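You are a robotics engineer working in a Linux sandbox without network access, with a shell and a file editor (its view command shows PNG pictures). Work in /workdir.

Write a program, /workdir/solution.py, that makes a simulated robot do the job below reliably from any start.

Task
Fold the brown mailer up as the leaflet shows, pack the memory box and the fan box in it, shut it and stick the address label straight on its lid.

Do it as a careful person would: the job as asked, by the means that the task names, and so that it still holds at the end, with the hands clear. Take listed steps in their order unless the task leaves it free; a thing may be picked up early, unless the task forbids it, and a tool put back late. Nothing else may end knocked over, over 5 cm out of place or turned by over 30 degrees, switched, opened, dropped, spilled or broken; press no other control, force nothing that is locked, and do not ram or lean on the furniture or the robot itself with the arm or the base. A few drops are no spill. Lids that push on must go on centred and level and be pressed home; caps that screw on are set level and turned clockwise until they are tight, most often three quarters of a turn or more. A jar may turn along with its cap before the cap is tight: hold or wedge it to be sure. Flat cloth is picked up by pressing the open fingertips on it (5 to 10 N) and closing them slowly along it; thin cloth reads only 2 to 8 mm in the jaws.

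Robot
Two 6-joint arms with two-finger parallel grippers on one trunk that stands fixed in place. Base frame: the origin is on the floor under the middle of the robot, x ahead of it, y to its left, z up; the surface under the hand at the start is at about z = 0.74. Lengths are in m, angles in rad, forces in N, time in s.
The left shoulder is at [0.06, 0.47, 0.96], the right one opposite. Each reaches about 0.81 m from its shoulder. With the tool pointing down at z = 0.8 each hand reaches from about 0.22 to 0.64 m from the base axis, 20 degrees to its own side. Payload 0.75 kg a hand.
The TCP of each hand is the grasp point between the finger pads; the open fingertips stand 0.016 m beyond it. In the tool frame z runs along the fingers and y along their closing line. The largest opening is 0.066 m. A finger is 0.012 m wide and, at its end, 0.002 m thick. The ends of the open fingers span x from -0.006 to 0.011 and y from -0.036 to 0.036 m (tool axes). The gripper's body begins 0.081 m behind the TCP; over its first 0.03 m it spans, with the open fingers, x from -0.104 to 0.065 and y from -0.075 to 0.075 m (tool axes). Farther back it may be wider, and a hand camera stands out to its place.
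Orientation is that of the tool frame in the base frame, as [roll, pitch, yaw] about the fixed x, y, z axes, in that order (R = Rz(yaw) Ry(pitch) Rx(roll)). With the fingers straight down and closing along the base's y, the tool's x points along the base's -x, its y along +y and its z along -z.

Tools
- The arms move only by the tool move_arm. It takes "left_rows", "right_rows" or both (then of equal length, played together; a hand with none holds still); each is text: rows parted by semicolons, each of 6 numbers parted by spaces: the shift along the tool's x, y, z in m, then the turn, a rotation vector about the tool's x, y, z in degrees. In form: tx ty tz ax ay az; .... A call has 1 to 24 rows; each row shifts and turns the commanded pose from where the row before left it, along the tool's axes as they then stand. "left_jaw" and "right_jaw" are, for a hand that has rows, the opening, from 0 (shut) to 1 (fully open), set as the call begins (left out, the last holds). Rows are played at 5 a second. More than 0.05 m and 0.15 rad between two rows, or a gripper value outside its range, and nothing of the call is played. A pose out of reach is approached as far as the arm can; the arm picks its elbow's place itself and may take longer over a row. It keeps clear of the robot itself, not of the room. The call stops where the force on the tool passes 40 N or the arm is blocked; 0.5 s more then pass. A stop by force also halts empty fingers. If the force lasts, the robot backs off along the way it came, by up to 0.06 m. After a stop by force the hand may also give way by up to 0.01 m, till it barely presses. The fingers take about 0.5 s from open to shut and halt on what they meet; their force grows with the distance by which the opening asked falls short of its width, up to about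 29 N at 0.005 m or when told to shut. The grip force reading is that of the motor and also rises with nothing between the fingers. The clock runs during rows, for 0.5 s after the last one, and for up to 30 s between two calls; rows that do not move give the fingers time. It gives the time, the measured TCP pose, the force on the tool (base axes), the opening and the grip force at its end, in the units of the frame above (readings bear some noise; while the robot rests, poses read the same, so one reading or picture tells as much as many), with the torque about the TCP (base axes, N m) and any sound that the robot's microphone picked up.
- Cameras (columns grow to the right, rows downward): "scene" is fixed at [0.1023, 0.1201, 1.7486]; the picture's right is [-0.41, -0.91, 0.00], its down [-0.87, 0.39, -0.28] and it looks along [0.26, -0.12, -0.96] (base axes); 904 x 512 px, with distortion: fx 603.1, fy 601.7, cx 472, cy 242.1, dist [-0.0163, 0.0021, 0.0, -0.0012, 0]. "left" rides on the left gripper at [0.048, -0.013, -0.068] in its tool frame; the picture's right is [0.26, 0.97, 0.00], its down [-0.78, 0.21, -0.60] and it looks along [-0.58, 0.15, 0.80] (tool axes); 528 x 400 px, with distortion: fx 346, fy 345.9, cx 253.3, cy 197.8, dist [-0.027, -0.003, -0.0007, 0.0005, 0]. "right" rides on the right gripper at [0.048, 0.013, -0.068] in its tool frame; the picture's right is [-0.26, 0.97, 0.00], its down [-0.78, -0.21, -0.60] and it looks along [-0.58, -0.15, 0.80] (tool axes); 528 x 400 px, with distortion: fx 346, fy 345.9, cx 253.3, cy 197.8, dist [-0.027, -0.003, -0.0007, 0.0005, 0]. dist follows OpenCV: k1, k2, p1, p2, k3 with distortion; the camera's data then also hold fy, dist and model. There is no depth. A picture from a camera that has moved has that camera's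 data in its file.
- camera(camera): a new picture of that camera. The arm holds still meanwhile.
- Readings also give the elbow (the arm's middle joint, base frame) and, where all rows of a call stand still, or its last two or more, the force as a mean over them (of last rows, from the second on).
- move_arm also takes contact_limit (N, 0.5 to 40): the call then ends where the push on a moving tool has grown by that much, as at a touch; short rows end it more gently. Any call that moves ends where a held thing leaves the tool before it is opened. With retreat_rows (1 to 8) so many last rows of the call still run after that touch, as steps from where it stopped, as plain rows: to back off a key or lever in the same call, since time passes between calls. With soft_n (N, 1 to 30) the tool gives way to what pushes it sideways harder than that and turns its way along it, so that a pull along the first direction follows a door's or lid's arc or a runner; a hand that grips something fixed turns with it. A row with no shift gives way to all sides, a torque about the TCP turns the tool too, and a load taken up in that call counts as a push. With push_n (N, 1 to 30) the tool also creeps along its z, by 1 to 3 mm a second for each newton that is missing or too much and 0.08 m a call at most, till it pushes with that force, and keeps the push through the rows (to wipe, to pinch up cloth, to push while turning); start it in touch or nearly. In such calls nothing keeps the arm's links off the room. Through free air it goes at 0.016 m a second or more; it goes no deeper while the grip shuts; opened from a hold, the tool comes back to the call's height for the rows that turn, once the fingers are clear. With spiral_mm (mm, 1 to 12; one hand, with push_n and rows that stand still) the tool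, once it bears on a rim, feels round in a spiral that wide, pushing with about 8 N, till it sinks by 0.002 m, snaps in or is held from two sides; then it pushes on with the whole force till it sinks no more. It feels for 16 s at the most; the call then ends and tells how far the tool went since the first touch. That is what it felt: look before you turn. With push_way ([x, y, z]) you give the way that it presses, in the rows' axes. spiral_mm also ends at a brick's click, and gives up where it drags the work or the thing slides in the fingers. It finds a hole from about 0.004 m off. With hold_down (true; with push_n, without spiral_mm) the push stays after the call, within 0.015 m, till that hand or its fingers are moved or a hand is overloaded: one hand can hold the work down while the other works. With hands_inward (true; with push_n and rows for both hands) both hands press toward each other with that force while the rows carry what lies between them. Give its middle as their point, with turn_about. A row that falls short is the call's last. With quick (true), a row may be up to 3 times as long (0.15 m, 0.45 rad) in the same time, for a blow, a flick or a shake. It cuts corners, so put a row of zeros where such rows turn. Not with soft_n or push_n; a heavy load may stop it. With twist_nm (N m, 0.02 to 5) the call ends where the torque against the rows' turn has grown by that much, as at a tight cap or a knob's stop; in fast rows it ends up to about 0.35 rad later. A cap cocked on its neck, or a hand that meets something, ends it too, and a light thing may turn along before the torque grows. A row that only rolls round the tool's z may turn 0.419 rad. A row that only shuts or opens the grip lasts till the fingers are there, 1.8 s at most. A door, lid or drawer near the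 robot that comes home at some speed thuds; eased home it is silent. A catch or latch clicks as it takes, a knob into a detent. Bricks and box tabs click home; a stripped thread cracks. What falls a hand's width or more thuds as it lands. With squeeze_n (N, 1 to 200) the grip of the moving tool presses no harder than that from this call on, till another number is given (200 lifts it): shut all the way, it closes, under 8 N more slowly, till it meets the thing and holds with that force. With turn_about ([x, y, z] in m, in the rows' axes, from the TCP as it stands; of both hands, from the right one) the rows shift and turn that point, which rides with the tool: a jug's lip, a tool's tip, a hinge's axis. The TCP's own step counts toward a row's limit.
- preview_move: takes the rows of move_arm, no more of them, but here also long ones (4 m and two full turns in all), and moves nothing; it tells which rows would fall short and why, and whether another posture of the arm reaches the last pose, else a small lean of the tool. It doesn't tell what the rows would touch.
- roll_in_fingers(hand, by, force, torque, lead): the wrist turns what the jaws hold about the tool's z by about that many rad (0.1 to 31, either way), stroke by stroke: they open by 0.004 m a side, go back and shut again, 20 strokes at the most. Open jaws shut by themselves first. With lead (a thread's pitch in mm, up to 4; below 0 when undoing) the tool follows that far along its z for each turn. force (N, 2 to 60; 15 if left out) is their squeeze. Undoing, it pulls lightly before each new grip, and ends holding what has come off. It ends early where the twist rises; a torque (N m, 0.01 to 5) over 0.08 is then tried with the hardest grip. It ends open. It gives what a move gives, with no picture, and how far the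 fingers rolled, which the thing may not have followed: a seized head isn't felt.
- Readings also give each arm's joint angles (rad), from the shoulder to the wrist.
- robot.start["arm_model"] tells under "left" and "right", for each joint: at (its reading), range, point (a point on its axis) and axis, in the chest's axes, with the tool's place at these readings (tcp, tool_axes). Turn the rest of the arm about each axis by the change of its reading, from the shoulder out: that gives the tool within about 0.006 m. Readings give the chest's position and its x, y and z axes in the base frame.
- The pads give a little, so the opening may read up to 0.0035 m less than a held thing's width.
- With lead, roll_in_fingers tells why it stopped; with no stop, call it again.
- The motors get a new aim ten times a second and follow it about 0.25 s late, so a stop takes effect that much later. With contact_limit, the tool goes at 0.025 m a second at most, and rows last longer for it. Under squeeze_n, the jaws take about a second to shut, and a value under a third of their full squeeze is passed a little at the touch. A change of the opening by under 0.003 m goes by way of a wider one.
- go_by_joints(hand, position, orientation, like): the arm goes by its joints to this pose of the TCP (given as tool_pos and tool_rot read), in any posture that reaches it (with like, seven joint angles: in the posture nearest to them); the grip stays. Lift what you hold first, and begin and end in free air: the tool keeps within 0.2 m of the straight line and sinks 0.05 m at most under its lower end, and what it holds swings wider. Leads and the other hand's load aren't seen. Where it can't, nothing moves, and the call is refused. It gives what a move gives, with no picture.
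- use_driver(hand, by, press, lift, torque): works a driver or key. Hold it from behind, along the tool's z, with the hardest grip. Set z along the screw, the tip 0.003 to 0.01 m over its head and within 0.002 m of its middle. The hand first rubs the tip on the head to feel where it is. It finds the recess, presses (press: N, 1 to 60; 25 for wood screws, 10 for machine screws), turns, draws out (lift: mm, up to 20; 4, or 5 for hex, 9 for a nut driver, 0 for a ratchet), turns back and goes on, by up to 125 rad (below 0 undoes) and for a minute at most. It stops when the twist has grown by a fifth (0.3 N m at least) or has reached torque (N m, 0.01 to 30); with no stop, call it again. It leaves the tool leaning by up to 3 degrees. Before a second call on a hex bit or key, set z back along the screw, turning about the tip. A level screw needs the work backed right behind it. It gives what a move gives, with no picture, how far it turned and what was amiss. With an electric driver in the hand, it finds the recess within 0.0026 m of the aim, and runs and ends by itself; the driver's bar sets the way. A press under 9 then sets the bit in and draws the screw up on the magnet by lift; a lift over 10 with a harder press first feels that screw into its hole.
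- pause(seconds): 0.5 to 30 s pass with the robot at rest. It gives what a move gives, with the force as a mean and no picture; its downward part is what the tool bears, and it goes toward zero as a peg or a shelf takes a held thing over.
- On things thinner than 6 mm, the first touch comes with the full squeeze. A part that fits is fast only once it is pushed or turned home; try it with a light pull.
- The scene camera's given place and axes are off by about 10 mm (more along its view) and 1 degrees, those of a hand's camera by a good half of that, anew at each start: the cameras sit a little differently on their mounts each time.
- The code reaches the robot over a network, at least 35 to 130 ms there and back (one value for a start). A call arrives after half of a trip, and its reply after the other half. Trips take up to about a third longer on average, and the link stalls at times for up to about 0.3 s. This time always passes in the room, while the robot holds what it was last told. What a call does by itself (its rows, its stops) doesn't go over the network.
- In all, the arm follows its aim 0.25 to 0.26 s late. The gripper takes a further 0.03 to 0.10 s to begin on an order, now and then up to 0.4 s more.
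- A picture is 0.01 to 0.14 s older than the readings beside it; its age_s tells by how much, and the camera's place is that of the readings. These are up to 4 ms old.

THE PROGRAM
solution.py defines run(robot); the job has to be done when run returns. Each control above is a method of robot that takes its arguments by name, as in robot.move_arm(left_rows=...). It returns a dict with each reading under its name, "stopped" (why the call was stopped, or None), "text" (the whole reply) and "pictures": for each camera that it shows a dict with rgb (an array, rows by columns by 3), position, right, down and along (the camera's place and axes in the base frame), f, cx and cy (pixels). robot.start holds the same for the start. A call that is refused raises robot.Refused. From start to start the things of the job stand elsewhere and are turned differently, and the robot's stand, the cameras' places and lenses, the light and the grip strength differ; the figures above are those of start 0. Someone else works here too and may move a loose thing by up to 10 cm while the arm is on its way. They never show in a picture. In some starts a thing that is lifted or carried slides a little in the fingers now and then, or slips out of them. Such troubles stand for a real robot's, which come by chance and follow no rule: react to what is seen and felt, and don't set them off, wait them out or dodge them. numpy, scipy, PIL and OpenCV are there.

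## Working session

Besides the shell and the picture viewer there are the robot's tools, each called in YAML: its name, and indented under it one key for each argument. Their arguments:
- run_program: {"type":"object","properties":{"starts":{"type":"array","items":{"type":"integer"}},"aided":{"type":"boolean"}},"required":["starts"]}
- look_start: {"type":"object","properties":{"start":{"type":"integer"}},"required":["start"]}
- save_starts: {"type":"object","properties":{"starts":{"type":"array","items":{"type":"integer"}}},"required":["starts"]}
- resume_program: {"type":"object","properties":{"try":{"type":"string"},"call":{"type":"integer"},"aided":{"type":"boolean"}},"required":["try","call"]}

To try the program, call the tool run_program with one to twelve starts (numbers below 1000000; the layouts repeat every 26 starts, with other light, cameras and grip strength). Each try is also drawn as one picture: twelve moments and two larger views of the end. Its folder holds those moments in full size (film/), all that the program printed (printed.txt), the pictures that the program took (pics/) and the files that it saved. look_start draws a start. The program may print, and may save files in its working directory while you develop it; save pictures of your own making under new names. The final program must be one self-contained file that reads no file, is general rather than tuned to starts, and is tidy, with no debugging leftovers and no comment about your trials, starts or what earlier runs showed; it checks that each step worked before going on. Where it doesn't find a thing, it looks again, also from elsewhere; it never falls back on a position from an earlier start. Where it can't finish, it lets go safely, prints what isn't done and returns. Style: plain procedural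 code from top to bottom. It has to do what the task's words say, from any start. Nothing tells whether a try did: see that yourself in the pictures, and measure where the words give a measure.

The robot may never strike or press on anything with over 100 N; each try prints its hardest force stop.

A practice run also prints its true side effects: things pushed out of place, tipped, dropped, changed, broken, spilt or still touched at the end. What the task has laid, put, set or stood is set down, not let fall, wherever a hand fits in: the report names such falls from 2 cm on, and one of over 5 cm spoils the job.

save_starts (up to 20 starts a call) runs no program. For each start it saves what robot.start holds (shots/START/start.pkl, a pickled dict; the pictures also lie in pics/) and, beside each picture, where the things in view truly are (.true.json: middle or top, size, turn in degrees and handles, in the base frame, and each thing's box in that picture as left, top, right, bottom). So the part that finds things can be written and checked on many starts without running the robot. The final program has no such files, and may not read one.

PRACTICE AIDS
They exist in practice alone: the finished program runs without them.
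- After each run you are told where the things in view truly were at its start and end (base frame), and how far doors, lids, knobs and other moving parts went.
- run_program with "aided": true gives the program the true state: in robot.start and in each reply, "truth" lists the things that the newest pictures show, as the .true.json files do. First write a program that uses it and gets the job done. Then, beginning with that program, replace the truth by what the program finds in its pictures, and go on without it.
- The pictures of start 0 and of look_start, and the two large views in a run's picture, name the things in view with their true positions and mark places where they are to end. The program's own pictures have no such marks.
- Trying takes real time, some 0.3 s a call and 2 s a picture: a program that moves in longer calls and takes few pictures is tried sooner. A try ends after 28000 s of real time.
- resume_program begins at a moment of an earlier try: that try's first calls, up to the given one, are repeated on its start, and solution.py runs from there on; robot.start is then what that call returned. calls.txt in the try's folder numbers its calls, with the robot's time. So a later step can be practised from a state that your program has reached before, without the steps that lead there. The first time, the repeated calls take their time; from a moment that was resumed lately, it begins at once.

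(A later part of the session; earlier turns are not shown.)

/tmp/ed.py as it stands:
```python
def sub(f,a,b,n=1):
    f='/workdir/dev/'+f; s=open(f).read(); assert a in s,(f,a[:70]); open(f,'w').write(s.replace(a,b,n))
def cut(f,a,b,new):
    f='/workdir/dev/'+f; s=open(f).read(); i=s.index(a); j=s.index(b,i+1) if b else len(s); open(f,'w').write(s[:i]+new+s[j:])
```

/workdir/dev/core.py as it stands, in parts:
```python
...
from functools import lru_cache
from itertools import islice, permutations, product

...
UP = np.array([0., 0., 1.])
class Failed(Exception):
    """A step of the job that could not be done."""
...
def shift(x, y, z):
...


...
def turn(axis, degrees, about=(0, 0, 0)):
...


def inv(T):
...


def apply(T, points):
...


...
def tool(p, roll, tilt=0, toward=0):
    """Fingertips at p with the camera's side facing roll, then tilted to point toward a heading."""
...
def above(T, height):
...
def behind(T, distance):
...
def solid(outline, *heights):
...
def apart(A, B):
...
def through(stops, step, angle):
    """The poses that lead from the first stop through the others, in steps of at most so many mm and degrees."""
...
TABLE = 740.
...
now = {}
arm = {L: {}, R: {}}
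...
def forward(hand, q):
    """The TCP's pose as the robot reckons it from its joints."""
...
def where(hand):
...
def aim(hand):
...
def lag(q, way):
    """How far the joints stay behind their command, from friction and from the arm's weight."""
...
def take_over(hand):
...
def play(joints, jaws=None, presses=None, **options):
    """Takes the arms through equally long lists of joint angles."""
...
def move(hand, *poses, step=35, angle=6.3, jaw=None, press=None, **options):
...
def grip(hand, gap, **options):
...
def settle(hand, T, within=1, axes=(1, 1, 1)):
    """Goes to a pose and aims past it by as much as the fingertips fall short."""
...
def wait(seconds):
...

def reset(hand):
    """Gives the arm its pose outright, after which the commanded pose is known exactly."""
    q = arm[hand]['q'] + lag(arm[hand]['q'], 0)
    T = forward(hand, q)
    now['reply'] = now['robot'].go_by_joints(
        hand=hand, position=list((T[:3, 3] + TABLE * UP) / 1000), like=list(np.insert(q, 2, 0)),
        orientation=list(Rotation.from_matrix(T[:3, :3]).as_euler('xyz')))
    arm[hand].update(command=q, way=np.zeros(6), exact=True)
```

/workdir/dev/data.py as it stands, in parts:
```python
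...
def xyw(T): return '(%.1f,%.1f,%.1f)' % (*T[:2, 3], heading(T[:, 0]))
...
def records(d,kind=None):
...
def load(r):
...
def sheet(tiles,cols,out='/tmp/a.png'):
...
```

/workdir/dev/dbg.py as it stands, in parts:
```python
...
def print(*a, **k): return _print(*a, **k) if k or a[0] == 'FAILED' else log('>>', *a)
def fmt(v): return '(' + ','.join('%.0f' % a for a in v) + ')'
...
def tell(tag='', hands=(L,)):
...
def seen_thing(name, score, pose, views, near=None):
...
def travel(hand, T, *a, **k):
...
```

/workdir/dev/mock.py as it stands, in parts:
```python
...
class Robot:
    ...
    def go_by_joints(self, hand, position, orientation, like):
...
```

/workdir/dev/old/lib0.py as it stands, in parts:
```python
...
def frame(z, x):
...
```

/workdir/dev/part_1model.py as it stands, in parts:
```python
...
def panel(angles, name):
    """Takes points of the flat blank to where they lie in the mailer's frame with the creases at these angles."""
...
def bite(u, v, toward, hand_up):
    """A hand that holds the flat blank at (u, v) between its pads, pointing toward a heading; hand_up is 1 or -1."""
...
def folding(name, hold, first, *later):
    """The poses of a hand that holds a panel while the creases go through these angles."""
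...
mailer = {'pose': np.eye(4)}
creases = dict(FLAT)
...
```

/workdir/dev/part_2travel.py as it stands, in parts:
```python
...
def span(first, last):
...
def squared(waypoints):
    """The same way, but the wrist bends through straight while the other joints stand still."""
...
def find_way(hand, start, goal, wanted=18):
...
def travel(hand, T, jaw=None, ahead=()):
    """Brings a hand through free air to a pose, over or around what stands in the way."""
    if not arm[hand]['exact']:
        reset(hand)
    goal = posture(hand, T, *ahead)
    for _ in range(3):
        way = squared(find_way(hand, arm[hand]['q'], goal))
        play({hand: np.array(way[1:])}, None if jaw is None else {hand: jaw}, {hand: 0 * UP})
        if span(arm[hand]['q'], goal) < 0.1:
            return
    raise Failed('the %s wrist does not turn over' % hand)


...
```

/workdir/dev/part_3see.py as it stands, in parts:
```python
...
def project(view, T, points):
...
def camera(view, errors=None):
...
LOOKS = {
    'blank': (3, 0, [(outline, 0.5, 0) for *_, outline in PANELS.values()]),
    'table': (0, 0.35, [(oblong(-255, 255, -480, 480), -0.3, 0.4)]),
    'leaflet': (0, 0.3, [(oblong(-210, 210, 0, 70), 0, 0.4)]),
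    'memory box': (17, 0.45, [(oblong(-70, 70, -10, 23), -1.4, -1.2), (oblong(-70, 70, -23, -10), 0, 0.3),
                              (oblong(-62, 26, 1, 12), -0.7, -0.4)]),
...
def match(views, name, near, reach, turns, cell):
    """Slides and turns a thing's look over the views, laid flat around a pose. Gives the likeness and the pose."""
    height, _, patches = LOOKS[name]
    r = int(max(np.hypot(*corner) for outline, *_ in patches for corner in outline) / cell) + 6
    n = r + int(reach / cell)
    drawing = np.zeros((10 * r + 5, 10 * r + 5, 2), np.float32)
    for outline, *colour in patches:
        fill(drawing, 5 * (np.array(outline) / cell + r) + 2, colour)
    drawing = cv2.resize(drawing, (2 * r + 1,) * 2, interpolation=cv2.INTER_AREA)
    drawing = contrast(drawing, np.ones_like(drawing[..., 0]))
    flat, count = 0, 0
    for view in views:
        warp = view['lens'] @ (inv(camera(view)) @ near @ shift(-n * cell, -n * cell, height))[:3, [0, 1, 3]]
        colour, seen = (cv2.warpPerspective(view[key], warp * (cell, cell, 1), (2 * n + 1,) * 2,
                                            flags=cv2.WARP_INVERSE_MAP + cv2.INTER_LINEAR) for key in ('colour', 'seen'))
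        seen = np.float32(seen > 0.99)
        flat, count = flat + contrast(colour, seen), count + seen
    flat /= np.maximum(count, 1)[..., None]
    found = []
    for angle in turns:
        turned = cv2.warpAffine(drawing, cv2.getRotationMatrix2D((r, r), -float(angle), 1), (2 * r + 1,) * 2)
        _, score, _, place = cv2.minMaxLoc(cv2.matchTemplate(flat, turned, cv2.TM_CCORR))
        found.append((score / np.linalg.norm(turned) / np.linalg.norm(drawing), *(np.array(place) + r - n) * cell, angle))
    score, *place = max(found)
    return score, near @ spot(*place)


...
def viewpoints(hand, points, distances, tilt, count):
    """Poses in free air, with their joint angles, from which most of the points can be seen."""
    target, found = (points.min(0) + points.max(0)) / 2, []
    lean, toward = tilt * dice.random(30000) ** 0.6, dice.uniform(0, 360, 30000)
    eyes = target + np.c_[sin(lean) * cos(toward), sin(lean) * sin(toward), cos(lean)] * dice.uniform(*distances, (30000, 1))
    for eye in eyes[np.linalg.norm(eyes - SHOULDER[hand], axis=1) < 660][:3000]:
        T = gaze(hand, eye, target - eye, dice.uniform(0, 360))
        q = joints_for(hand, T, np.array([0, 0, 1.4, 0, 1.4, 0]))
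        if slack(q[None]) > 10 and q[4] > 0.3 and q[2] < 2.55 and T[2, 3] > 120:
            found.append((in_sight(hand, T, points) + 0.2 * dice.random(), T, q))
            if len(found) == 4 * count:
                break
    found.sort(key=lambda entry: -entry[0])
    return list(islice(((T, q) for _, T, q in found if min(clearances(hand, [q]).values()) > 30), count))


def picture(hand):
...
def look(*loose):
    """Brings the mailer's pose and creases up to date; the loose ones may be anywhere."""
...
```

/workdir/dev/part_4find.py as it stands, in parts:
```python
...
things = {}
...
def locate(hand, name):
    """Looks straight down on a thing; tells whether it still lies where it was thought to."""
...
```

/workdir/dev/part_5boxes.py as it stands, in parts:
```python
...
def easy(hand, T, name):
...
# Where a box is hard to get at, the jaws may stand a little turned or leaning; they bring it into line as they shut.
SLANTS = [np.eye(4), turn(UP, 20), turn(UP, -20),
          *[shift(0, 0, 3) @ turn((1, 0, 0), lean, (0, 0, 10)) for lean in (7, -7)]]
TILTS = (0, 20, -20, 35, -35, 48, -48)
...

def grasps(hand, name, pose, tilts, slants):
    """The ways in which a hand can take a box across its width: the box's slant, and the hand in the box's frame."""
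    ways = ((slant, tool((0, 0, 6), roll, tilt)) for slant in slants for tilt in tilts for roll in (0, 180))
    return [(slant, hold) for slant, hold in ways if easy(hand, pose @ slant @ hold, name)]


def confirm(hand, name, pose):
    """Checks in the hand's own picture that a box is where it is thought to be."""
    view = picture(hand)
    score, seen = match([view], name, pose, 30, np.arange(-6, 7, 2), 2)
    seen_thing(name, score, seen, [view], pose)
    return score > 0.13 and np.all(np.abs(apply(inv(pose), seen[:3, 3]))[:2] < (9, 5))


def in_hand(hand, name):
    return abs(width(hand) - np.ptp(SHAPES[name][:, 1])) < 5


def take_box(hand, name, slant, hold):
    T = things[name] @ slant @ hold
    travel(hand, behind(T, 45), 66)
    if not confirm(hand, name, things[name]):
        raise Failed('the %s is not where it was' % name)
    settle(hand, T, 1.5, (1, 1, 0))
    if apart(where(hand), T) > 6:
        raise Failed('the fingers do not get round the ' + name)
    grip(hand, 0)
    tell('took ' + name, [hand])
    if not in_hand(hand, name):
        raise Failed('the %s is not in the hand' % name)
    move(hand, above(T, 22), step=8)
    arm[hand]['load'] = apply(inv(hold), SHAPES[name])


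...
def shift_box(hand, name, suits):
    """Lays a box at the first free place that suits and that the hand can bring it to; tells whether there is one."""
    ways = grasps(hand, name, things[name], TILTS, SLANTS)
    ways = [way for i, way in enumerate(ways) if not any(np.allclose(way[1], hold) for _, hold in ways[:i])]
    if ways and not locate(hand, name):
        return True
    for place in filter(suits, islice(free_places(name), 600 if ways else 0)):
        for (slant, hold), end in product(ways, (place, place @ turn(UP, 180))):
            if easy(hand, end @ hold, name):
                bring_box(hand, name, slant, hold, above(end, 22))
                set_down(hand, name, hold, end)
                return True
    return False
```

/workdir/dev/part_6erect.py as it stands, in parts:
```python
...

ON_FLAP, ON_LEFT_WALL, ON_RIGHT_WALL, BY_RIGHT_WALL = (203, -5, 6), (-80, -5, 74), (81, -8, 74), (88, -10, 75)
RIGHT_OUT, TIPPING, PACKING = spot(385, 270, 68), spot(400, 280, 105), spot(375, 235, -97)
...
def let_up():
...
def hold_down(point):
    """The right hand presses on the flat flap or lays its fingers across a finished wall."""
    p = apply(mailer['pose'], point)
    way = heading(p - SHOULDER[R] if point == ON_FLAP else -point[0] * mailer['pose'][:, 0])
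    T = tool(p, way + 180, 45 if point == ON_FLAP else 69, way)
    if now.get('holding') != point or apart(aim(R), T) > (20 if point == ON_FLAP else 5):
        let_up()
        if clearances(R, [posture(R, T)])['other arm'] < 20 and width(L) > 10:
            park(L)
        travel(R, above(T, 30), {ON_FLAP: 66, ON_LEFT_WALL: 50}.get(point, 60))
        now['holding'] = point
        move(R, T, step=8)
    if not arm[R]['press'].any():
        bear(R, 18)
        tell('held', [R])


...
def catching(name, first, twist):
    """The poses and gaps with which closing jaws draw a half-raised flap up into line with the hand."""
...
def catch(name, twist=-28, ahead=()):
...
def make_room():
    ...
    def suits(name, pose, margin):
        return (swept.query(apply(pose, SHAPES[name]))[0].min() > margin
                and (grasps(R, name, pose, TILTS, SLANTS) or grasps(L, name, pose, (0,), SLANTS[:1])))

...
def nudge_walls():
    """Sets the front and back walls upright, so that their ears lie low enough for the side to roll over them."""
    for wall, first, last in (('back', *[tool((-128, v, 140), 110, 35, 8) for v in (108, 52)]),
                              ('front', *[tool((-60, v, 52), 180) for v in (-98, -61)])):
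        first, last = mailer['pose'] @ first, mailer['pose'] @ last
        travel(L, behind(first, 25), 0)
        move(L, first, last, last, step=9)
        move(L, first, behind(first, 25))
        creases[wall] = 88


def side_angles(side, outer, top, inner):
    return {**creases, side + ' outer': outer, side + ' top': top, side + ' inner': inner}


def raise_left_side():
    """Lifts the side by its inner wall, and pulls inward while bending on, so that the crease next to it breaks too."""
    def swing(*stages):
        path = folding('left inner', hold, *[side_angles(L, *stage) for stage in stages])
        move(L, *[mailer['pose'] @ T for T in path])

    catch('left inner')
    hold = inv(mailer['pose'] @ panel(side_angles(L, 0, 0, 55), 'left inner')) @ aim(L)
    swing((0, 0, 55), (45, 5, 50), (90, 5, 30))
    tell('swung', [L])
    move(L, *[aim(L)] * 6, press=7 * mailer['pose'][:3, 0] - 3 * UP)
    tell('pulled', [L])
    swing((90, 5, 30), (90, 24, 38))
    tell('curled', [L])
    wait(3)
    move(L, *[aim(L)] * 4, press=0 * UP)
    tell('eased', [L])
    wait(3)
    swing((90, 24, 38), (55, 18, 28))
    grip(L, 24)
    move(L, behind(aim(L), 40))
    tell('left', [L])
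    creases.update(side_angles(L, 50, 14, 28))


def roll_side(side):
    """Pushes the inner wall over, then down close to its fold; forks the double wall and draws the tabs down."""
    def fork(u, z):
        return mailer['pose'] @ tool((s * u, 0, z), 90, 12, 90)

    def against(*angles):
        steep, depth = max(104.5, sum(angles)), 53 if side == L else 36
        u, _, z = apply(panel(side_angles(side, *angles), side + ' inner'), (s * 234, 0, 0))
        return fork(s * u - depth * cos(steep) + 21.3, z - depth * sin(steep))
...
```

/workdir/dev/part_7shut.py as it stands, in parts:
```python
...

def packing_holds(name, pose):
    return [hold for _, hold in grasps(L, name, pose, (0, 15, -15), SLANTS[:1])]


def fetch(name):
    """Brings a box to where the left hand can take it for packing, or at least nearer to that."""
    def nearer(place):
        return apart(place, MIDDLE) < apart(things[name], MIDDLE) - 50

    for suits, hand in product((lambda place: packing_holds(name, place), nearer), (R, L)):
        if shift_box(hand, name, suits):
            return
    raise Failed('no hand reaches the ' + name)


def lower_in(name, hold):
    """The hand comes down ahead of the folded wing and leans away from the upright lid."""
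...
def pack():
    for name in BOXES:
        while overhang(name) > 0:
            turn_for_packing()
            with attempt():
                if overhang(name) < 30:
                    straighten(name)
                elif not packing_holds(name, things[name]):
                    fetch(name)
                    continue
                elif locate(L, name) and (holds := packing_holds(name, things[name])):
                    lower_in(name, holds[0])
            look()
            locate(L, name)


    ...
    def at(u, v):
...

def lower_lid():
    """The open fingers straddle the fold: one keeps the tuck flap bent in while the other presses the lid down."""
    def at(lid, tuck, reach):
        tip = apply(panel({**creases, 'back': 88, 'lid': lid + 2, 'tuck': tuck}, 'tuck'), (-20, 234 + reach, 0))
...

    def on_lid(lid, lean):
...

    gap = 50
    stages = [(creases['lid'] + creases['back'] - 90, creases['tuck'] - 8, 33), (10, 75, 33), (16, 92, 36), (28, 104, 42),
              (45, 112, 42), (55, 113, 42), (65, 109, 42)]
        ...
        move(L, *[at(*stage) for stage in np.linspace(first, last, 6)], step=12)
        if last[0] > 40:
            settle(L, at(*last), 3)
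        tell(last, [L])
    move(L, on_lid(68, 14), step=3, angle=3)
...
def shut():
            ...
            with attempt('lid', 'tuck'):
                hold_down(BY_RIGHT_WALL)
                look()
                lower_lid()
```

```bash
cd /workdir; awk '/MARK find_mailer/{f=1;next} /MARK make_room/{f=0} f' runs/065_start68/log.txt | cut -c1-150 | head -14; awk '/MARK find_things/{f=1;next} /MARK make_room/{f=0} f' runs/065_start76/log.txt | cut -c1-150 | head; grep -h 'seen.* off(' runs/065_start{52,55,59,62,73,76}/log.txt | cut -c1-110
```

```text
  #84 seen memory box 0.82 (523.9,-41.6,112.0) err (-0.6,0.4,0.2) z8 t0
  #84 seen fan box 0.69 (367.0,3.0,124.0) err (1.5,1.6,0.2) z11 t0
  #84 seen feeder 0.87 (475.0,-201.0,-104.5) err (0.4,-0.4,-0.3) z75 t0
  #84 seen leaflet 0.35 (594.0,-86.0,-90.0) err (-3.1,1.1,0.2) z133 t0
MARK find_things 85 clock 163 cpu 10 pics 24
  #89 seen memory box 0.94 (523.9,-41.6,111.5) err (-0.6,0.4,-0.3) z8 t0
  #92 seen memory box 0.29 off(6.0,-24.0,0.0) err (5.3,-23.7,-0.3) z8 t0
>> Trying again: the memory box is not where it was
  #100 seen memory box 0.93 (523.9,-41.6,112.0) err (-0.6,0.4,0.2) z8 t0
  #103 seen memory box 0.30 off(6.0,-24.0,0.0) err (5.5,-23.6,0.2) z8 t0
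>> Trying again: the memory box is not where it was
  #111 seen memory box 0.94 (523.5,-40.7,111.5) err (0.4,0.4,-0.3) z8 t0
  #114 seen memory box 0.30 off(6.0,-22.0,2.0) err (6.3,-21.6,1.7) z8 t0
>> Trying again: the memory box is not where it was
  #89 seen memory box 0.85 (388.0,-12.0,140.5) err (-0.9,-0.2,0.6) z8 t0
  #92 seen memory box 0.45 off(30.0,-4.0,-0.0) err (-0.4,-1.3,0.6) z8 t0
>> Trying again: the memory box is not where it was
  #100 seen memory box 0.86 (366.7,9.4,140.0) err (-0.4,-0.3,0.1) z8 t0
  #103 seen memory box 0.87 (367.4,10.2,140.5) err (-0.4,-1.3,0.6) z8 t0
  #106 seen memory box 0.68 off(2.0,0.0,-0.0) err (1.6,-1.3,0.6) z8 t0
  #108 took memory box r(215,-154,2)e(0,-2,-4)F(8,-11,4)w44.2
  #112 seen memory box 0.53 off(-6.0,0.0,-2.0) err (-4.7,-0.9,-1.7) z33 t0
  #116 set memory box r(229,-220,6)e(0,-0,-3)F(5,-7,3)w44.2
  #91 seen fan box 0.84 off(0.0,-2.0,-2.0) err (0.2,-2.4,-2.2) z11 t0
  #99 seen fan box 0.55 off(-2.0,-2.0,2.0) err (-0.9,-1.9,2.9) z33 t0
  #498 seen memory box 0.60 off(0.0,0.0,-0.0) err (-0.7,0.4,0.3) z8 t0
  #504 seen memory box 0.43 off(2.0,-0.0,0.0) err (0.1,0.3,0.3) z28 t1
  #519 seen memory box 0.60 off(-0.0,-2.0,-2.0) err (-0.4,-1.2,-1.2) z8 t0
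  #526 seen memory box 0.25 off(4.0,0.0,-0.0) err (1.4,1.9,-0.2) z98 t9
  #550 seen fan box 0.80 off(0.0,0.0,2.0) err (0.2,-0.3,1.8) z11 t0
  #557 seen fan box 0.60 off(-2.0,-2.0,-2.0) err (-3.0,0.8,-1.6) z104 t9
  #799 seen label 0.64 off(-8.0,-2.0,0.5) err (-0.4,1.4,-0.0) z121 t33
  #876 seen label 0.84 off(-2.0,-3.0,0.5) err (0.1,1.0,0.5) z70 t2
  #444 seen memory box 0.51 off(2.0,0.0,0.0) err (0.1,1.1,0.8) z8 t0
  #451 seen memory box 0.45 off(0.0,0.0,-2.0) err (-2.1,0.7,-1.4) z30 t0
  #465 seen memory box 0.58 off(2.0,0.0,0.0) err (2.2,-0.2,0.3) z8 t0
  #475 seen memory box 0.36 off(-8.0,0.0,-0.0) err (-7.8,1.2,-0.6) z103 t8
  #502 seen fan box 0.73 off(2.0,-0.0,-0.0) err (-0.4,-0.3,0.3) z11 t0
  #529 seen fan box 0.68 off(2.0,0.0,-0.0) err (-0.3,-0.5,0.3) z11 t0
  #554 seen fan box 0.78 off(2.0,-2.0,0.0) err (-0.3,-2.6,0.8) z11 t0
  #587 seen fan box 0.72 off(2.0,0.0,-2.0) err (-0.4,0.4,-1.2) z11 t0
  #597 seen fan box 0.74 off(0.0,2.0,-2.0) err (-1.3,2.8,0.2) z32 t1
  #611 seen fan box 0.80 off(0.0,0.0,2.0) err (0.2,0.8,1.8) z11 t0
  #619 seen fan box 0.56 off(-4.0,-2.0,0.0) err (-2.3,0.9,-0.3) z100 t9
  #763 seen label 0.50 off(-6.0,-6.8,2.0) err (0.1,-6.4,1.5) z121 t33
  #842 seen label 0.82 off(1.0,9.0,-2.0) err (-1.0,0.5,-0.1) z69 t2
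  #90 seen memory box 0.29 off(-2.0,0.0,0.0) err (-3.3,0.8,0.1) z8 t0
  #97 seen memory box 0.38 off(0.0,0.0,-0.0) err (-2.2,-0.4,-0.2) z31 t0
  #90 seen memory box 0.46 off(-2.0,0.0,0.0) err (-2.7,0.4,0.7) z8 t0
  #96 seen memory box 0.31 off(4.0,0.0,6.0) err (1.7,-0.3,-3.1) z28 t0
  #107 seen fan box 0.85 off(0.0,0.0,0.0) err (-0.1,-0.8,0.2) z11 t0
  #113 seen fan box 0.65 off(-2.0,0.0,0.0) err (-2.9,0.1,0.6) z33 t0
  #101 seen memory box 0.52 off(2.0,-0.0,0.0) err (1.5,0.3,0.0) z8 t0
  #107 seen memory box 0.30 off(0.0,0.0,0.0) err (-0.2,0.5,0.1) z28 t1
  #469 seen memory box 0.49 off(0.0,0.0,0.0) err (0.0,0.6,0.5) z8 t0
  #476 seen memory box 0.33 off(0.0,0.0,0.0) err (-0.5,2.3,0.4) z103 t9
  #532 seen fan box 0.80 off(0.0,0.0,-0.0) err (-0.1,0.5,-0.5) z11 t0
  #539 seen fan box 0.57 off(2.0,0.0,-2.0) err (0.9,1.8,-1.9) z102 t9
  #668 seen label 0.54 off(-5.0,4.0,0.0) err (-0.1,4.1,0.8) z127 t33
  #746 seen label 0.88 off(2.0,-6.0,-0.5) err (0.5,0.1,-0.5) z69 t2
  #92 seen memory box 0.45 off(30.0,-4.0,-0.0) err (-0.4,-1.3,0.6) z8 t0
  #106 seen memory box 0.68 off(2.0,0.0,-0.0) err (1.6,-1.3,0.6) z8 t0
  #112 seen memory box 0.53 off(-6.0,0.0,-2.0) err (-4.7,-0.9,-1.7) z33 t0
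  #461 seen memory box 0.64 off(0.0,0.0,0.0) err (-0.5,0.2,0.6) z8 t0
  #468 seen memory box 0.28 off(4.0,2.0,2.0) err (6.7,2.6,1.7) z95 t8
  #512 seen fan box 0.64 off(4.0,2.0,-2.0) err (3.7,1.9,-1.4) z11 t0
  #520 seen fan box 0.38 off(12.0,-8.0,-4.0) err (24.5,-6.1,0.9) z27 t1
  #550 seen fan box 0.67 off(4.0,0.0,-2.0) err (3.5,0.2,-1.9) z11 t0
  #556 seen fan box 0.49 off(2.0,-0.0,2.0) err (3.0,0.1,2.5) z31 t0
  #570 seen fan box 0.36 off(0.0,-2.0,-2.0) err (0.5,-1.2,-2.4) z11 t0
  #576 seen fan box 0.56 off(0.0,0.0,2.0) err (1.1,1.1,1.8) z102 t9
  #713 seen label 0.63 off(-6.0,-9.2,-1.0) err (-0.8,-2.1,-0.6) z123 t33
  #786 seen label 0.88 off(1.0,2.0,0.5) err (0.3,0.8,-0.1) z69 t2
```

```bash
cd /workdir; cat > dev/tc.py <<'E'
# tc.py dir:call ... : draws confirm pictures with the expected (green) and found (red) top of the thing
import sys,glob; sys.path.insert(0,'/workdir/dev')
from data import *
tiles=[]
for a in sys.argv[1:]:
    d,c=a.split(':')
    for r in records(glob.glob('/workdir/runs/'+d)[0],'thing'):
        if r['calls']!=int(c): continue
        v=load(r)[0]; h,_,P=LOOKS[r['name']]
        im=cv2.undistort(v['rgb'],v['lens'],np.array([-0.027,-0.003,-0.0007,0.0005,0])); im=np.uint8(im*(.6+.4*v['seen'][...,None]))
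        for T,col in ((r['near'],(0,255,0)),(r['pose'],(255,0,0))):
            if T is None: continue
            for o,*_ in P[:2]: cv2.polylines(im,[np.int32(16*project(v,inv(camera(v))@T,solid(o,h)))],True,col,1,shift=4)
        tiles.append(im)
sheet(tiles,min(3,len(tiles)))
E
python3 dev/tc.py 065_start68:92 065_start59:90 065_start62:96 065_start76:520 065_start55:475 065_start76:468; awk '/MARK fold_right_wing/{f=1;next} /MARK pack/{f=0} f' runs/065_start55/log.txt | cut -c1-150 | sed -n '9,40p'
```

```text
  #465 seen memory box 0.58 off(2.0,0.0,0.0) err (2.2,-0.2,0.3) z8 t0
  #470 took memory box l(210,-38,1)e(-3,-2,-5)F(5,5,0)w44.1
  #475 seen memory box 0.36 off(-8.0,0.0,-0.0) err (-7.8,1.2,-0.6) z103 t8
  #481 set memory box l(2,-5,17)e(2,2,-0)F(-0,-0,3)w44.1
#490 look 0.55 0.5s moved (-4.4,-6.5,1.8) err (-1.7,2.5,-0.1)t0 lo=97/90 ro=96/90 BAD
  #494 seen memory box 0.70 (365.6,240.2,-95.6) err (-0.2,0.6,0.2) z11 t0
  #498 seen fan box 0.91 (428.0,-138.0,-1.5) err (-2.4,-0.3,0.3) z11 t0
  #502 seen fan box 0.73 off(2.0,-0.0,-0.0) err (-0.4,-0.3,0.3) z11 t0
>> Trying again: the fingers do not get round the fan box
#516 look 0.56 0.4s moved (-0.5,2.2,0.1) err (-0.5,2.2,0.1)t0 lo=97/90 ro=94/90 BAD
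  #520 seen fan box 0.94 (437.1,-135.2,-1.0) err (0.7,-0.5,-0.2) z11 t0
  #525 seen fan box 0.97 (434.1,-135.2,-0.5) err (-2.3,-0.5,0.3) z11 t0
  #529 seen fan box 0.68 off(2.0,0.0,-0.0) err (-0.3,-0.5,0.3) z11 t0
>> Trying again: the fingers do not get round the fan box
#542 look 0.60 0.5s moved (-0.1,1.6,-0.1) err (-0.1,1.6,-0.1)t0 lo=97/90 BAD
  #546 seen fan box 0.88 (451.1,-131.3,0.5) err (-0.3,-0.7,0.3) z11 t0
  #551 seen fan box 0.99 (449.1,-131.3,1.0) err (-2.3,-0.7,0.8) z11 t0
  #554 seen fan box 0.78 off(2.0,-2.0,0.0) err (-0.3,-2.6,0.8) z11 t0
>> Trying again: the fingers do not get round the fan box
#568 look 0.62 0.4s moved (0.1,2.1,0.1) err (0.1,2.1,0.1)t0 lo=97/90 
#574 look 0.76 1.9s moved (0.2,2.0,0.1) err (0.2,2.0,0.1)t0 l=-1/-0 lo=97/90 ro=92 
  #578 seen fan box 0.91 (450.0,-126.3,-0.5) err (0.6,1.4,0.3) z11 t0
  #583 seen fan box 0.95 (447.0,-127.3,-0.0) err (-2.4,0.3,0.8) z11 t0
  #587 seen fan box 0.72 off(2.0,0.0,-2.0) err (-0.4,0.4,-1.2) z11 t0
  #592 took fan box r(364,113,3)e(-1,-3,-3)F(-7,4,-0)w50.5
  #597 seen fan box 0.74 off(0.0,2.0,-2.0) err (-1.3,2.8,0.2) z32 t1
  #602 set fan box r(216,-37,6)e(0,-2,-1)F(11,-6,3)w50.5
  #608 seen fan box 0.77 (312.0,32.0,89.0) err (0.2,0.8,-0.2) z11 t0
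  #611 seen fan box 0.80 off(0.0,0.0,2.0) err (0.2,0.8,1.8) z11 t0
  #614 took fan box l(214,-37,4)e(-2,-1,-2)F(-3,-1,3)w49.9
  #619 seen fan box 0.56 off(-4.0,-2.0,0.0) err (-2.3,0.9,-0.3) z100 t9
  #624 set fan box l(0,-4,34)e(-3,-1,-2)F(-4,-3,1)w49.9
```

View /tmp/a.png

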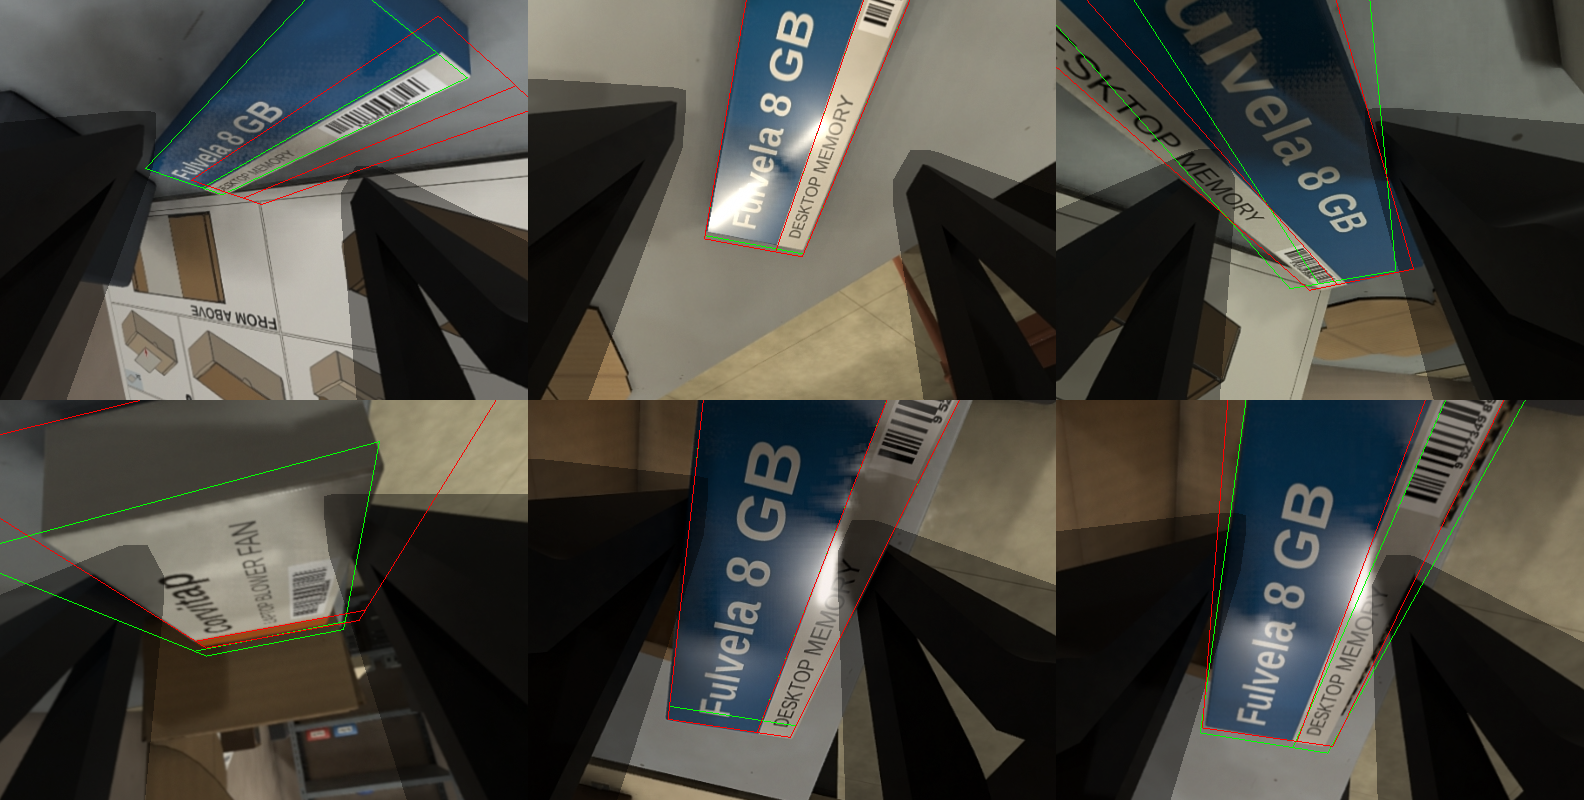

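```bash
cd /workdir; grep -E '^(49[89]|50[0-9]) ' runs/065_start55/calls.txt | cut -c1-260; ls runs/065_start55; python3 dev/tc.py 065_start55:498 065_start55:502 065_start55:587; cat > /tmp/q.py <<'E'
import sys,glob; sys.path.insert(0,'/workdir/dev')
from data import *
for r in records('/workdir/runs/065_start55','thing'):
    if r['calls'] in (502,529,554,587):
        load(r); B=inv(r['near']); print((B@where(R))[:3,3],(B@aim(R))[:3,3],(B@aim(R))[:3,2]*10,(B@aim(R))[:3,1]*10,np.degrees(arm[R]['q']), xyw(things['feeder']))
E
python3 /tmp/q.py
```

```text
498 1082.1 s camera
499 1087.7 s move_arm
500 1090.0 s move_arm
501 1091.0 s pause
502 1091.1 s camera
503 1092.9 s move_arm
504 1093.7 s move_arm
505 1094.5 s move_arm
506 1095.5 s move_arm
507 1096.5 s move_arm
508 1098.5 s move_arm
509 1099.4 s move_arm
calls.txt
data.pkl
film
film.png
log.txt
pics
printed.txt
solution.py
state_find_mailer.pkl
state_find_things.pkl
state_fold_back.pkl
state_fold_front.pkl
state_fold_left_ears.pkl
state_fold_left_side.pkl
state_fold_right_ears.pkl
state_fold_right_side.pkl
state_fold_right_wing.pkl
state_make_room.pkl
state_pack.pkl
state_push_to_labelling.pkl
state_shut.pkl
state_stick_label.pkl
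[-25.3   7.4  40.1] [-24.3   8.8  42.9] [ 5.4 -2.  -8.2] [-3.4 -9.4  0. ] [ 57.3  36.3  96.5 -39.   50.5 -64.9] (361.9,-247.9,-85.0)
[-25.8   9.6  42.9] [-24.3   8.8  42.9] [ 5.4 -2.  -8.2] [-3.4 -9.4  0. ] [ 56.7  36.7  95.6 -39.2  50.  -66.3] (361.9,-247.9,-85.0)
[14.  -6.5 47.4] [14.5 -5.3 48.3] [-3.2  1.2 -9.4] [-3.4 -9.4  0. ] [  30.8   53.5   54.6   23.3   83.9 -128.8] (361.9,-247.9,-85.0)
[-0.9 -0.2 51.1] [ 0.  0. 51.] [ -0.  -0. -10.] [ -0. -10.   0.] [  39.1   41.4   75.     7.6   62.6 -136.2] (361.9,-247.9,-85.0)
```

View /tmp/a.png

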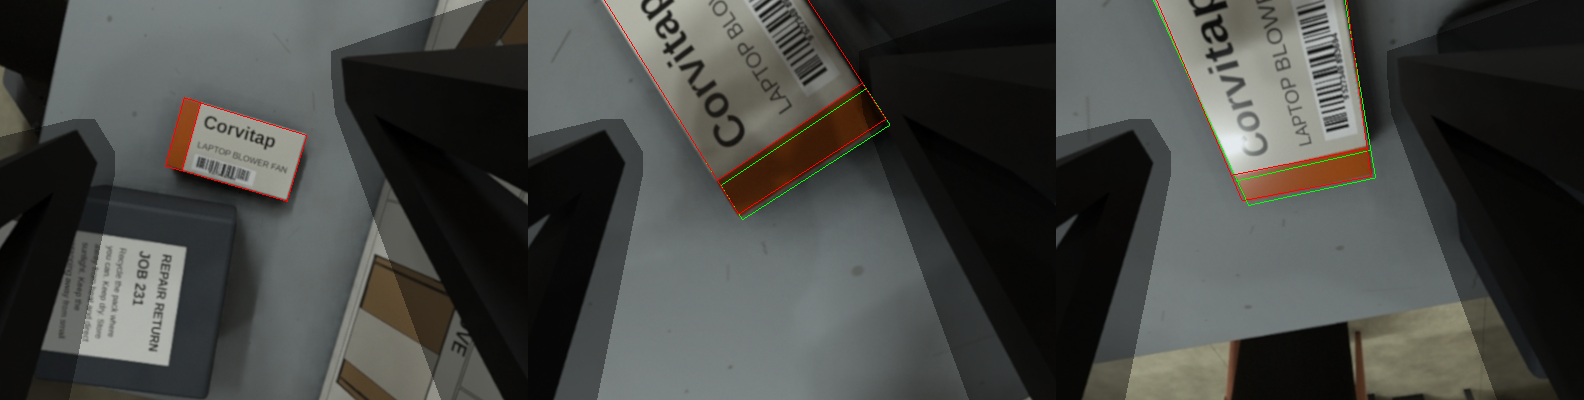

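```bash
cd /workdir/dev; python3 - <<'E'
from ed import *
# match with separate reach along and across
sub('part_3see.py',"    n = r + int(reach / cell)\n","    n = r + np.int32(np.broadcast_to(reach, 2) / cell)\n")
sub('part_3see.py',"shift(-n * cell, -n * cell, height)","shift(*-n * cell, height)")
sub('part_3see.py',"(2 * n + 1,) * 2,","2 * n + 1,")
cut('part_5boxes.py',"    view = picture(hand)\n    score, seen = match","def in_hand","""    views, turns = [picture(hand)], np.arange(-6, 7, 2)
    score, seen = match(views, name, pose, (30, 4), turns, 2)
    seen_thing(name, score, seen, views, pose)
    return score > max(0.13, 0.7 * match(views, name, pose, 30, turns, 2)[0]) and apart(pose, seen) < 10


""")
cut('part_5boxes.py',"SLANTS = [","MIDDLE","""SLANTS = [np.eye(4), turn(UP, 10), turn(UP, -10), *[shift(0, 0, 3) @ turn((1, 0, 0), lean, (0, 0, 10)) for lean in (7, -7)],
          turn(UP, 20), turn(UP, -20)]
HOLDS = [tool((along, 0, 6), roll, tilt) for along in (0, 18, -18) for tilt in (0, 15, -15, 32, -32, 48, -48) for roll in (0, 180)]
""")
cut('part_5boxes.py',"def grasps","def confirm",'''def grasps(hand, name, pose, holds=HOLDS, slants=SLANTS):
    """The ways in which a hand can take a box across its width: the box's slant, and the hand in the box's frame."""
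    return ((slant, hold) for slant in slants for hold in holds if easy(hand, pose @ slant @ hold, name))


def packing_hold(name, pose):
    return next((hold for _, hold in grasps(L, name, pose, HOLDS[:6], SLANTS[:1])), None)


''')
sub('part_5boxes.py',"    ways = grasps(hand, name, things[name], TILTS, SLANTS)\n    ways = [way for i, way in enumerate(ways) if not any(np.allclose(way[1], hold) for _, hold in ways[:i])]\n    if ways and not locate(hand, name):\n        return True\n",
"    if any(grasps(hand, name, things[name])) and not locate(hand, name):\n        return True\n    ways = list(grasps(hand, name, things[name]))\n    ways = [way for i, way in enumerate(ways) if not any(way[1] is hold for _, hold in ways[:i])]\n")
sub('part_5boxes.py',"""    settle(hand, T, 1.5, (1, 1, 0))
    if apart(where(hand), T) > 6:
        raise Failed('the fingers do not get round the ' + name)
""","""    settle(hand, behind(T, 27), 1.5)
    move(hand, behind(aim(hand), -27), step=7)
    if apply(inv(T), where(hand)[:3, 3])[2] < -7:
        raise Failed('the fingers do not get round the ' + name)
    settle(hand, T, 2)
""")
sub('part_6erect.py',"(grasps(R, name, pose, TILTS, SLANTS) or grasps(L, name, pose, (0,), SLANTS[:1]))","(any(grasps(R, name, pose)) or any(grasps(L, name, pose, HOLDS[:2], SLANTS[:1])))")
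cut('part_7shut.py',"def packing_holds","def fetch","")
sub('part_7shut.py',"lambda place: packing_holds(name, place)","lambda place: packing_hold(name, place) is not None")
sub('part_7shut.py',"elif not packing_holds(name, things[name]):","elif packing_hold(name, things[name]) is None:")
sub('part_7shut.py',"(holds := packing_holds(name, things[name])):\n                    lower_in(name, holds[0])","(hold := packing_hold(name, things[name])) is not None:\n                    lower_in(name, hold)")
# nudge
cut('part_6erect.py',"    for wall, first, last in (('back'","def side_angles","""    by_wing = [tool((-128, v, 138), 0, 28, 25) @ shift(0, 33, 0) for v in (108, 57)]
    for wall, gap, first, last in (('back', 66, *by_wing), ('front', 0, *[tool((-60, v, 52), 180) for v in (-98, -61)])):
        first, last = mailer['pose'] @ first, mailer['pose'] @ last
        travel(L, above(first, 42), gap)
        move(L, first, last, last, step=9)
        move(L, through([first, last], 14, 9)[1], above(first, 42))
        creases[wall] = 88


""")
cut('part_6erect.py',"def raise_left_side","def roll_side",'''def raise_left_side():
    """Lifts the side by its inner wall, then takes it deeper, down to the next crease, and breaks that one too."""
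    def swing(hold, *stages):
        path = folding('left inner', hold, *[side_angles(L, *stage) for stage in stages])
        move(L, *[mailer['pose'] @ T for T in path], step=10)

    catch('left inner')
    swing(inv(mailer['pose'] @ panel(side_angles(L, 0, 0, 55), 'left inner')) @ aim(L), (0, 0, 55), (45, 5, 50), (90, 5, 25))
    tell('swung', [L])
    deep = bite(-161, -15, 0, -1) @ turn((0, 1, 0), -8)
    grip(L, 16)
    move(L, mailer['pose'] @ panel(side_angles(L, 88, 0, 15), 'left inner') @ deep, step=8)
    move(L, mailer['pose'] @ panel(side_angles(L, 88, 5, 0), 'left inner') @ deep, angle=4, jaw=0)
    grip(L, 0)
    tell('deep', [L])
    swing(deep, (88, 5, 0), (88, 55, 0))
    tell('curled', [L])
    wait(4)
    swing(deep, (88, 55, 0), (58, 35, 0))
    grip(L, 34)
    move(L, behind(aim(L), 85))
    tell('left', [L])
    creases.update(side_angles(L, 50, 26, 15))


''')
sub('part_3see.py',"q[2] < 2.55 and T[2, 3] > 120","q[2] < 2.55 and abs(q[5]) < 2.7 and T[2, 3] > 120")
E
cat > /tmp/q.py <<'E'
exec(open('/workdir/dev/geo.py').read())
np.set_printoptions(precision=2)
P=catching('left inner',25,-28)[0][-1]; h=inv(panel(side_angles(L,0,0,55),'left inner'))@P; print(h); print(bite(-161,-15,0,-1)@turn((0,1,0),-8))
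E
python3 /tmp/q.py
```

```text
[[   0.47   -0.      0.88 -212.13]
 [  -0.88   -0.      0.47  -15.  ]
 [   0.     -1.     -0.      4.04]
 [   0.      0.      0.      1.  ]]
[[   0.14    0.      0.99 -161.  ]
 [  -0.99    0.      0.14  -15.  ]
 [   0.     -1.      0.      1.5 ]
 [   0.      0.      0.      1.  ]]
```

```bash
cd /workdir/dev; python3 - <<'E'
from ed import *
cut('part_2travel.py',"        way = squared(find_way(hand, arm[hand]['q'], goal))","        if span(arm[hand]['q'], goal) < 0.1","""        way = squared(find_way(hand, arm[hand]['q'], goal))
        for _, (first, *rest) in groupby(way, lambda q: q[4] > 0):
            if first is not way[0]:
                reset(hand, first)
            play({hand: np.array(rest or [first])}, None if jaw is None else {hand: jaw}, {hand: 0 * UP})
""")
sub('part_2travel.py',"        reset(hand)\n","        reset(hand, arm[hand]['q'])\n")
sub('core.py',"from itertools import islice","from itertools import groupby, islice")
cut('core.py',"def reset(hand):",None,'''def reset(hand, q):
    """Takes the arm a short way by its joints, after which the commanded pose is known exactly."""
    command = q + lag(q, 0)
    T = forward(hand, command)
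    try:
        now['reply'] = now['robot'].go_by_joints(
            hand=hand, position=list((T[:3, 3] + TABLE * UP) / 1000), like=list(np.insert(command, 2, 0)),
            orientation=list(Rotation.from_matrix(T[:3, :3]).as_euler('xyz')))
        arm[hand].update(q=q, command=command, way=np.zeros(6), press=0 * UP, exact=True)
    except now['robot'].Refused:
        take_over(hand)
''')
sub('part_6erect.py',"""        now['holding'] = point
        move(R, T, step=8)
""","""        now['holding'] = point
        settle(R, above(T, 9), 2)
        move(R, above(aim(R), -9), step=5)
""")
sub('part_6erect.py',"apart(aim(R), T) > (20 if point == ON_FLAP else 5)","apart(where(R), T) > (20 if point == ON_FLAP else 7)")
sub('part_6erect.py',"(88, -10, 75)","(89, -10, 75)")
sub('part_7shut.py',"""                hold_down(BY_RIGHT_WALL)
                look()
""","""                hold_beside_lid()
""")
sub('part_7shut.py',"def lower_lid():",'''def hold_beside_lid():
    """The right fingers have to bear on the wall and yet stay out of the wing's way."""
    for _ in range(3):
        let_up()
        hold_down(BY_RIGHT_WALL)
        look()
        if abs(apply(inv(mailer['pose']), where(R)[:3, 3])[0] - BY_RIGHT_WALL[0]) < 3.5:
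            return
    raise Failed('the right hand does not come to lie on the wall')


def lower_lid():''')
cut('part_7shut.py',"    stages = [(creases['lid']","        if last[0] > 40","""    stages = np.maximum([(-20, creases['tuck'] - 8, 33), (10, 75, 33), (16, 92, 36), (28, 104, 42), (45, 112, 42),
                         (55, 113, 42), (65, 109, 42)], (creases['lid'] + creases['back'] - 90, 0, 0))
    travel(L, above(at(*stages[0]), 30), gap, [at(*stage) for stage in stages])
    for first, last in zip(stages, stages[1:]):
        move(L, *[at(*stage) for stage in np.linspace(first, last, 6)], step=12)
        if apart(where(L), at(*last)) > 17:
            raise Failed('the lid sticks')
""")
sub('part_7shut.py',"tell(last, [L])","tell(fmt(last), [L])")
E
cd ..; python3 dev/tv.py 065_start52:357 065_start52:388 065_start55:490
```

```text
0.5476190476190477
0.6580882352941176
0.547550432276657
```

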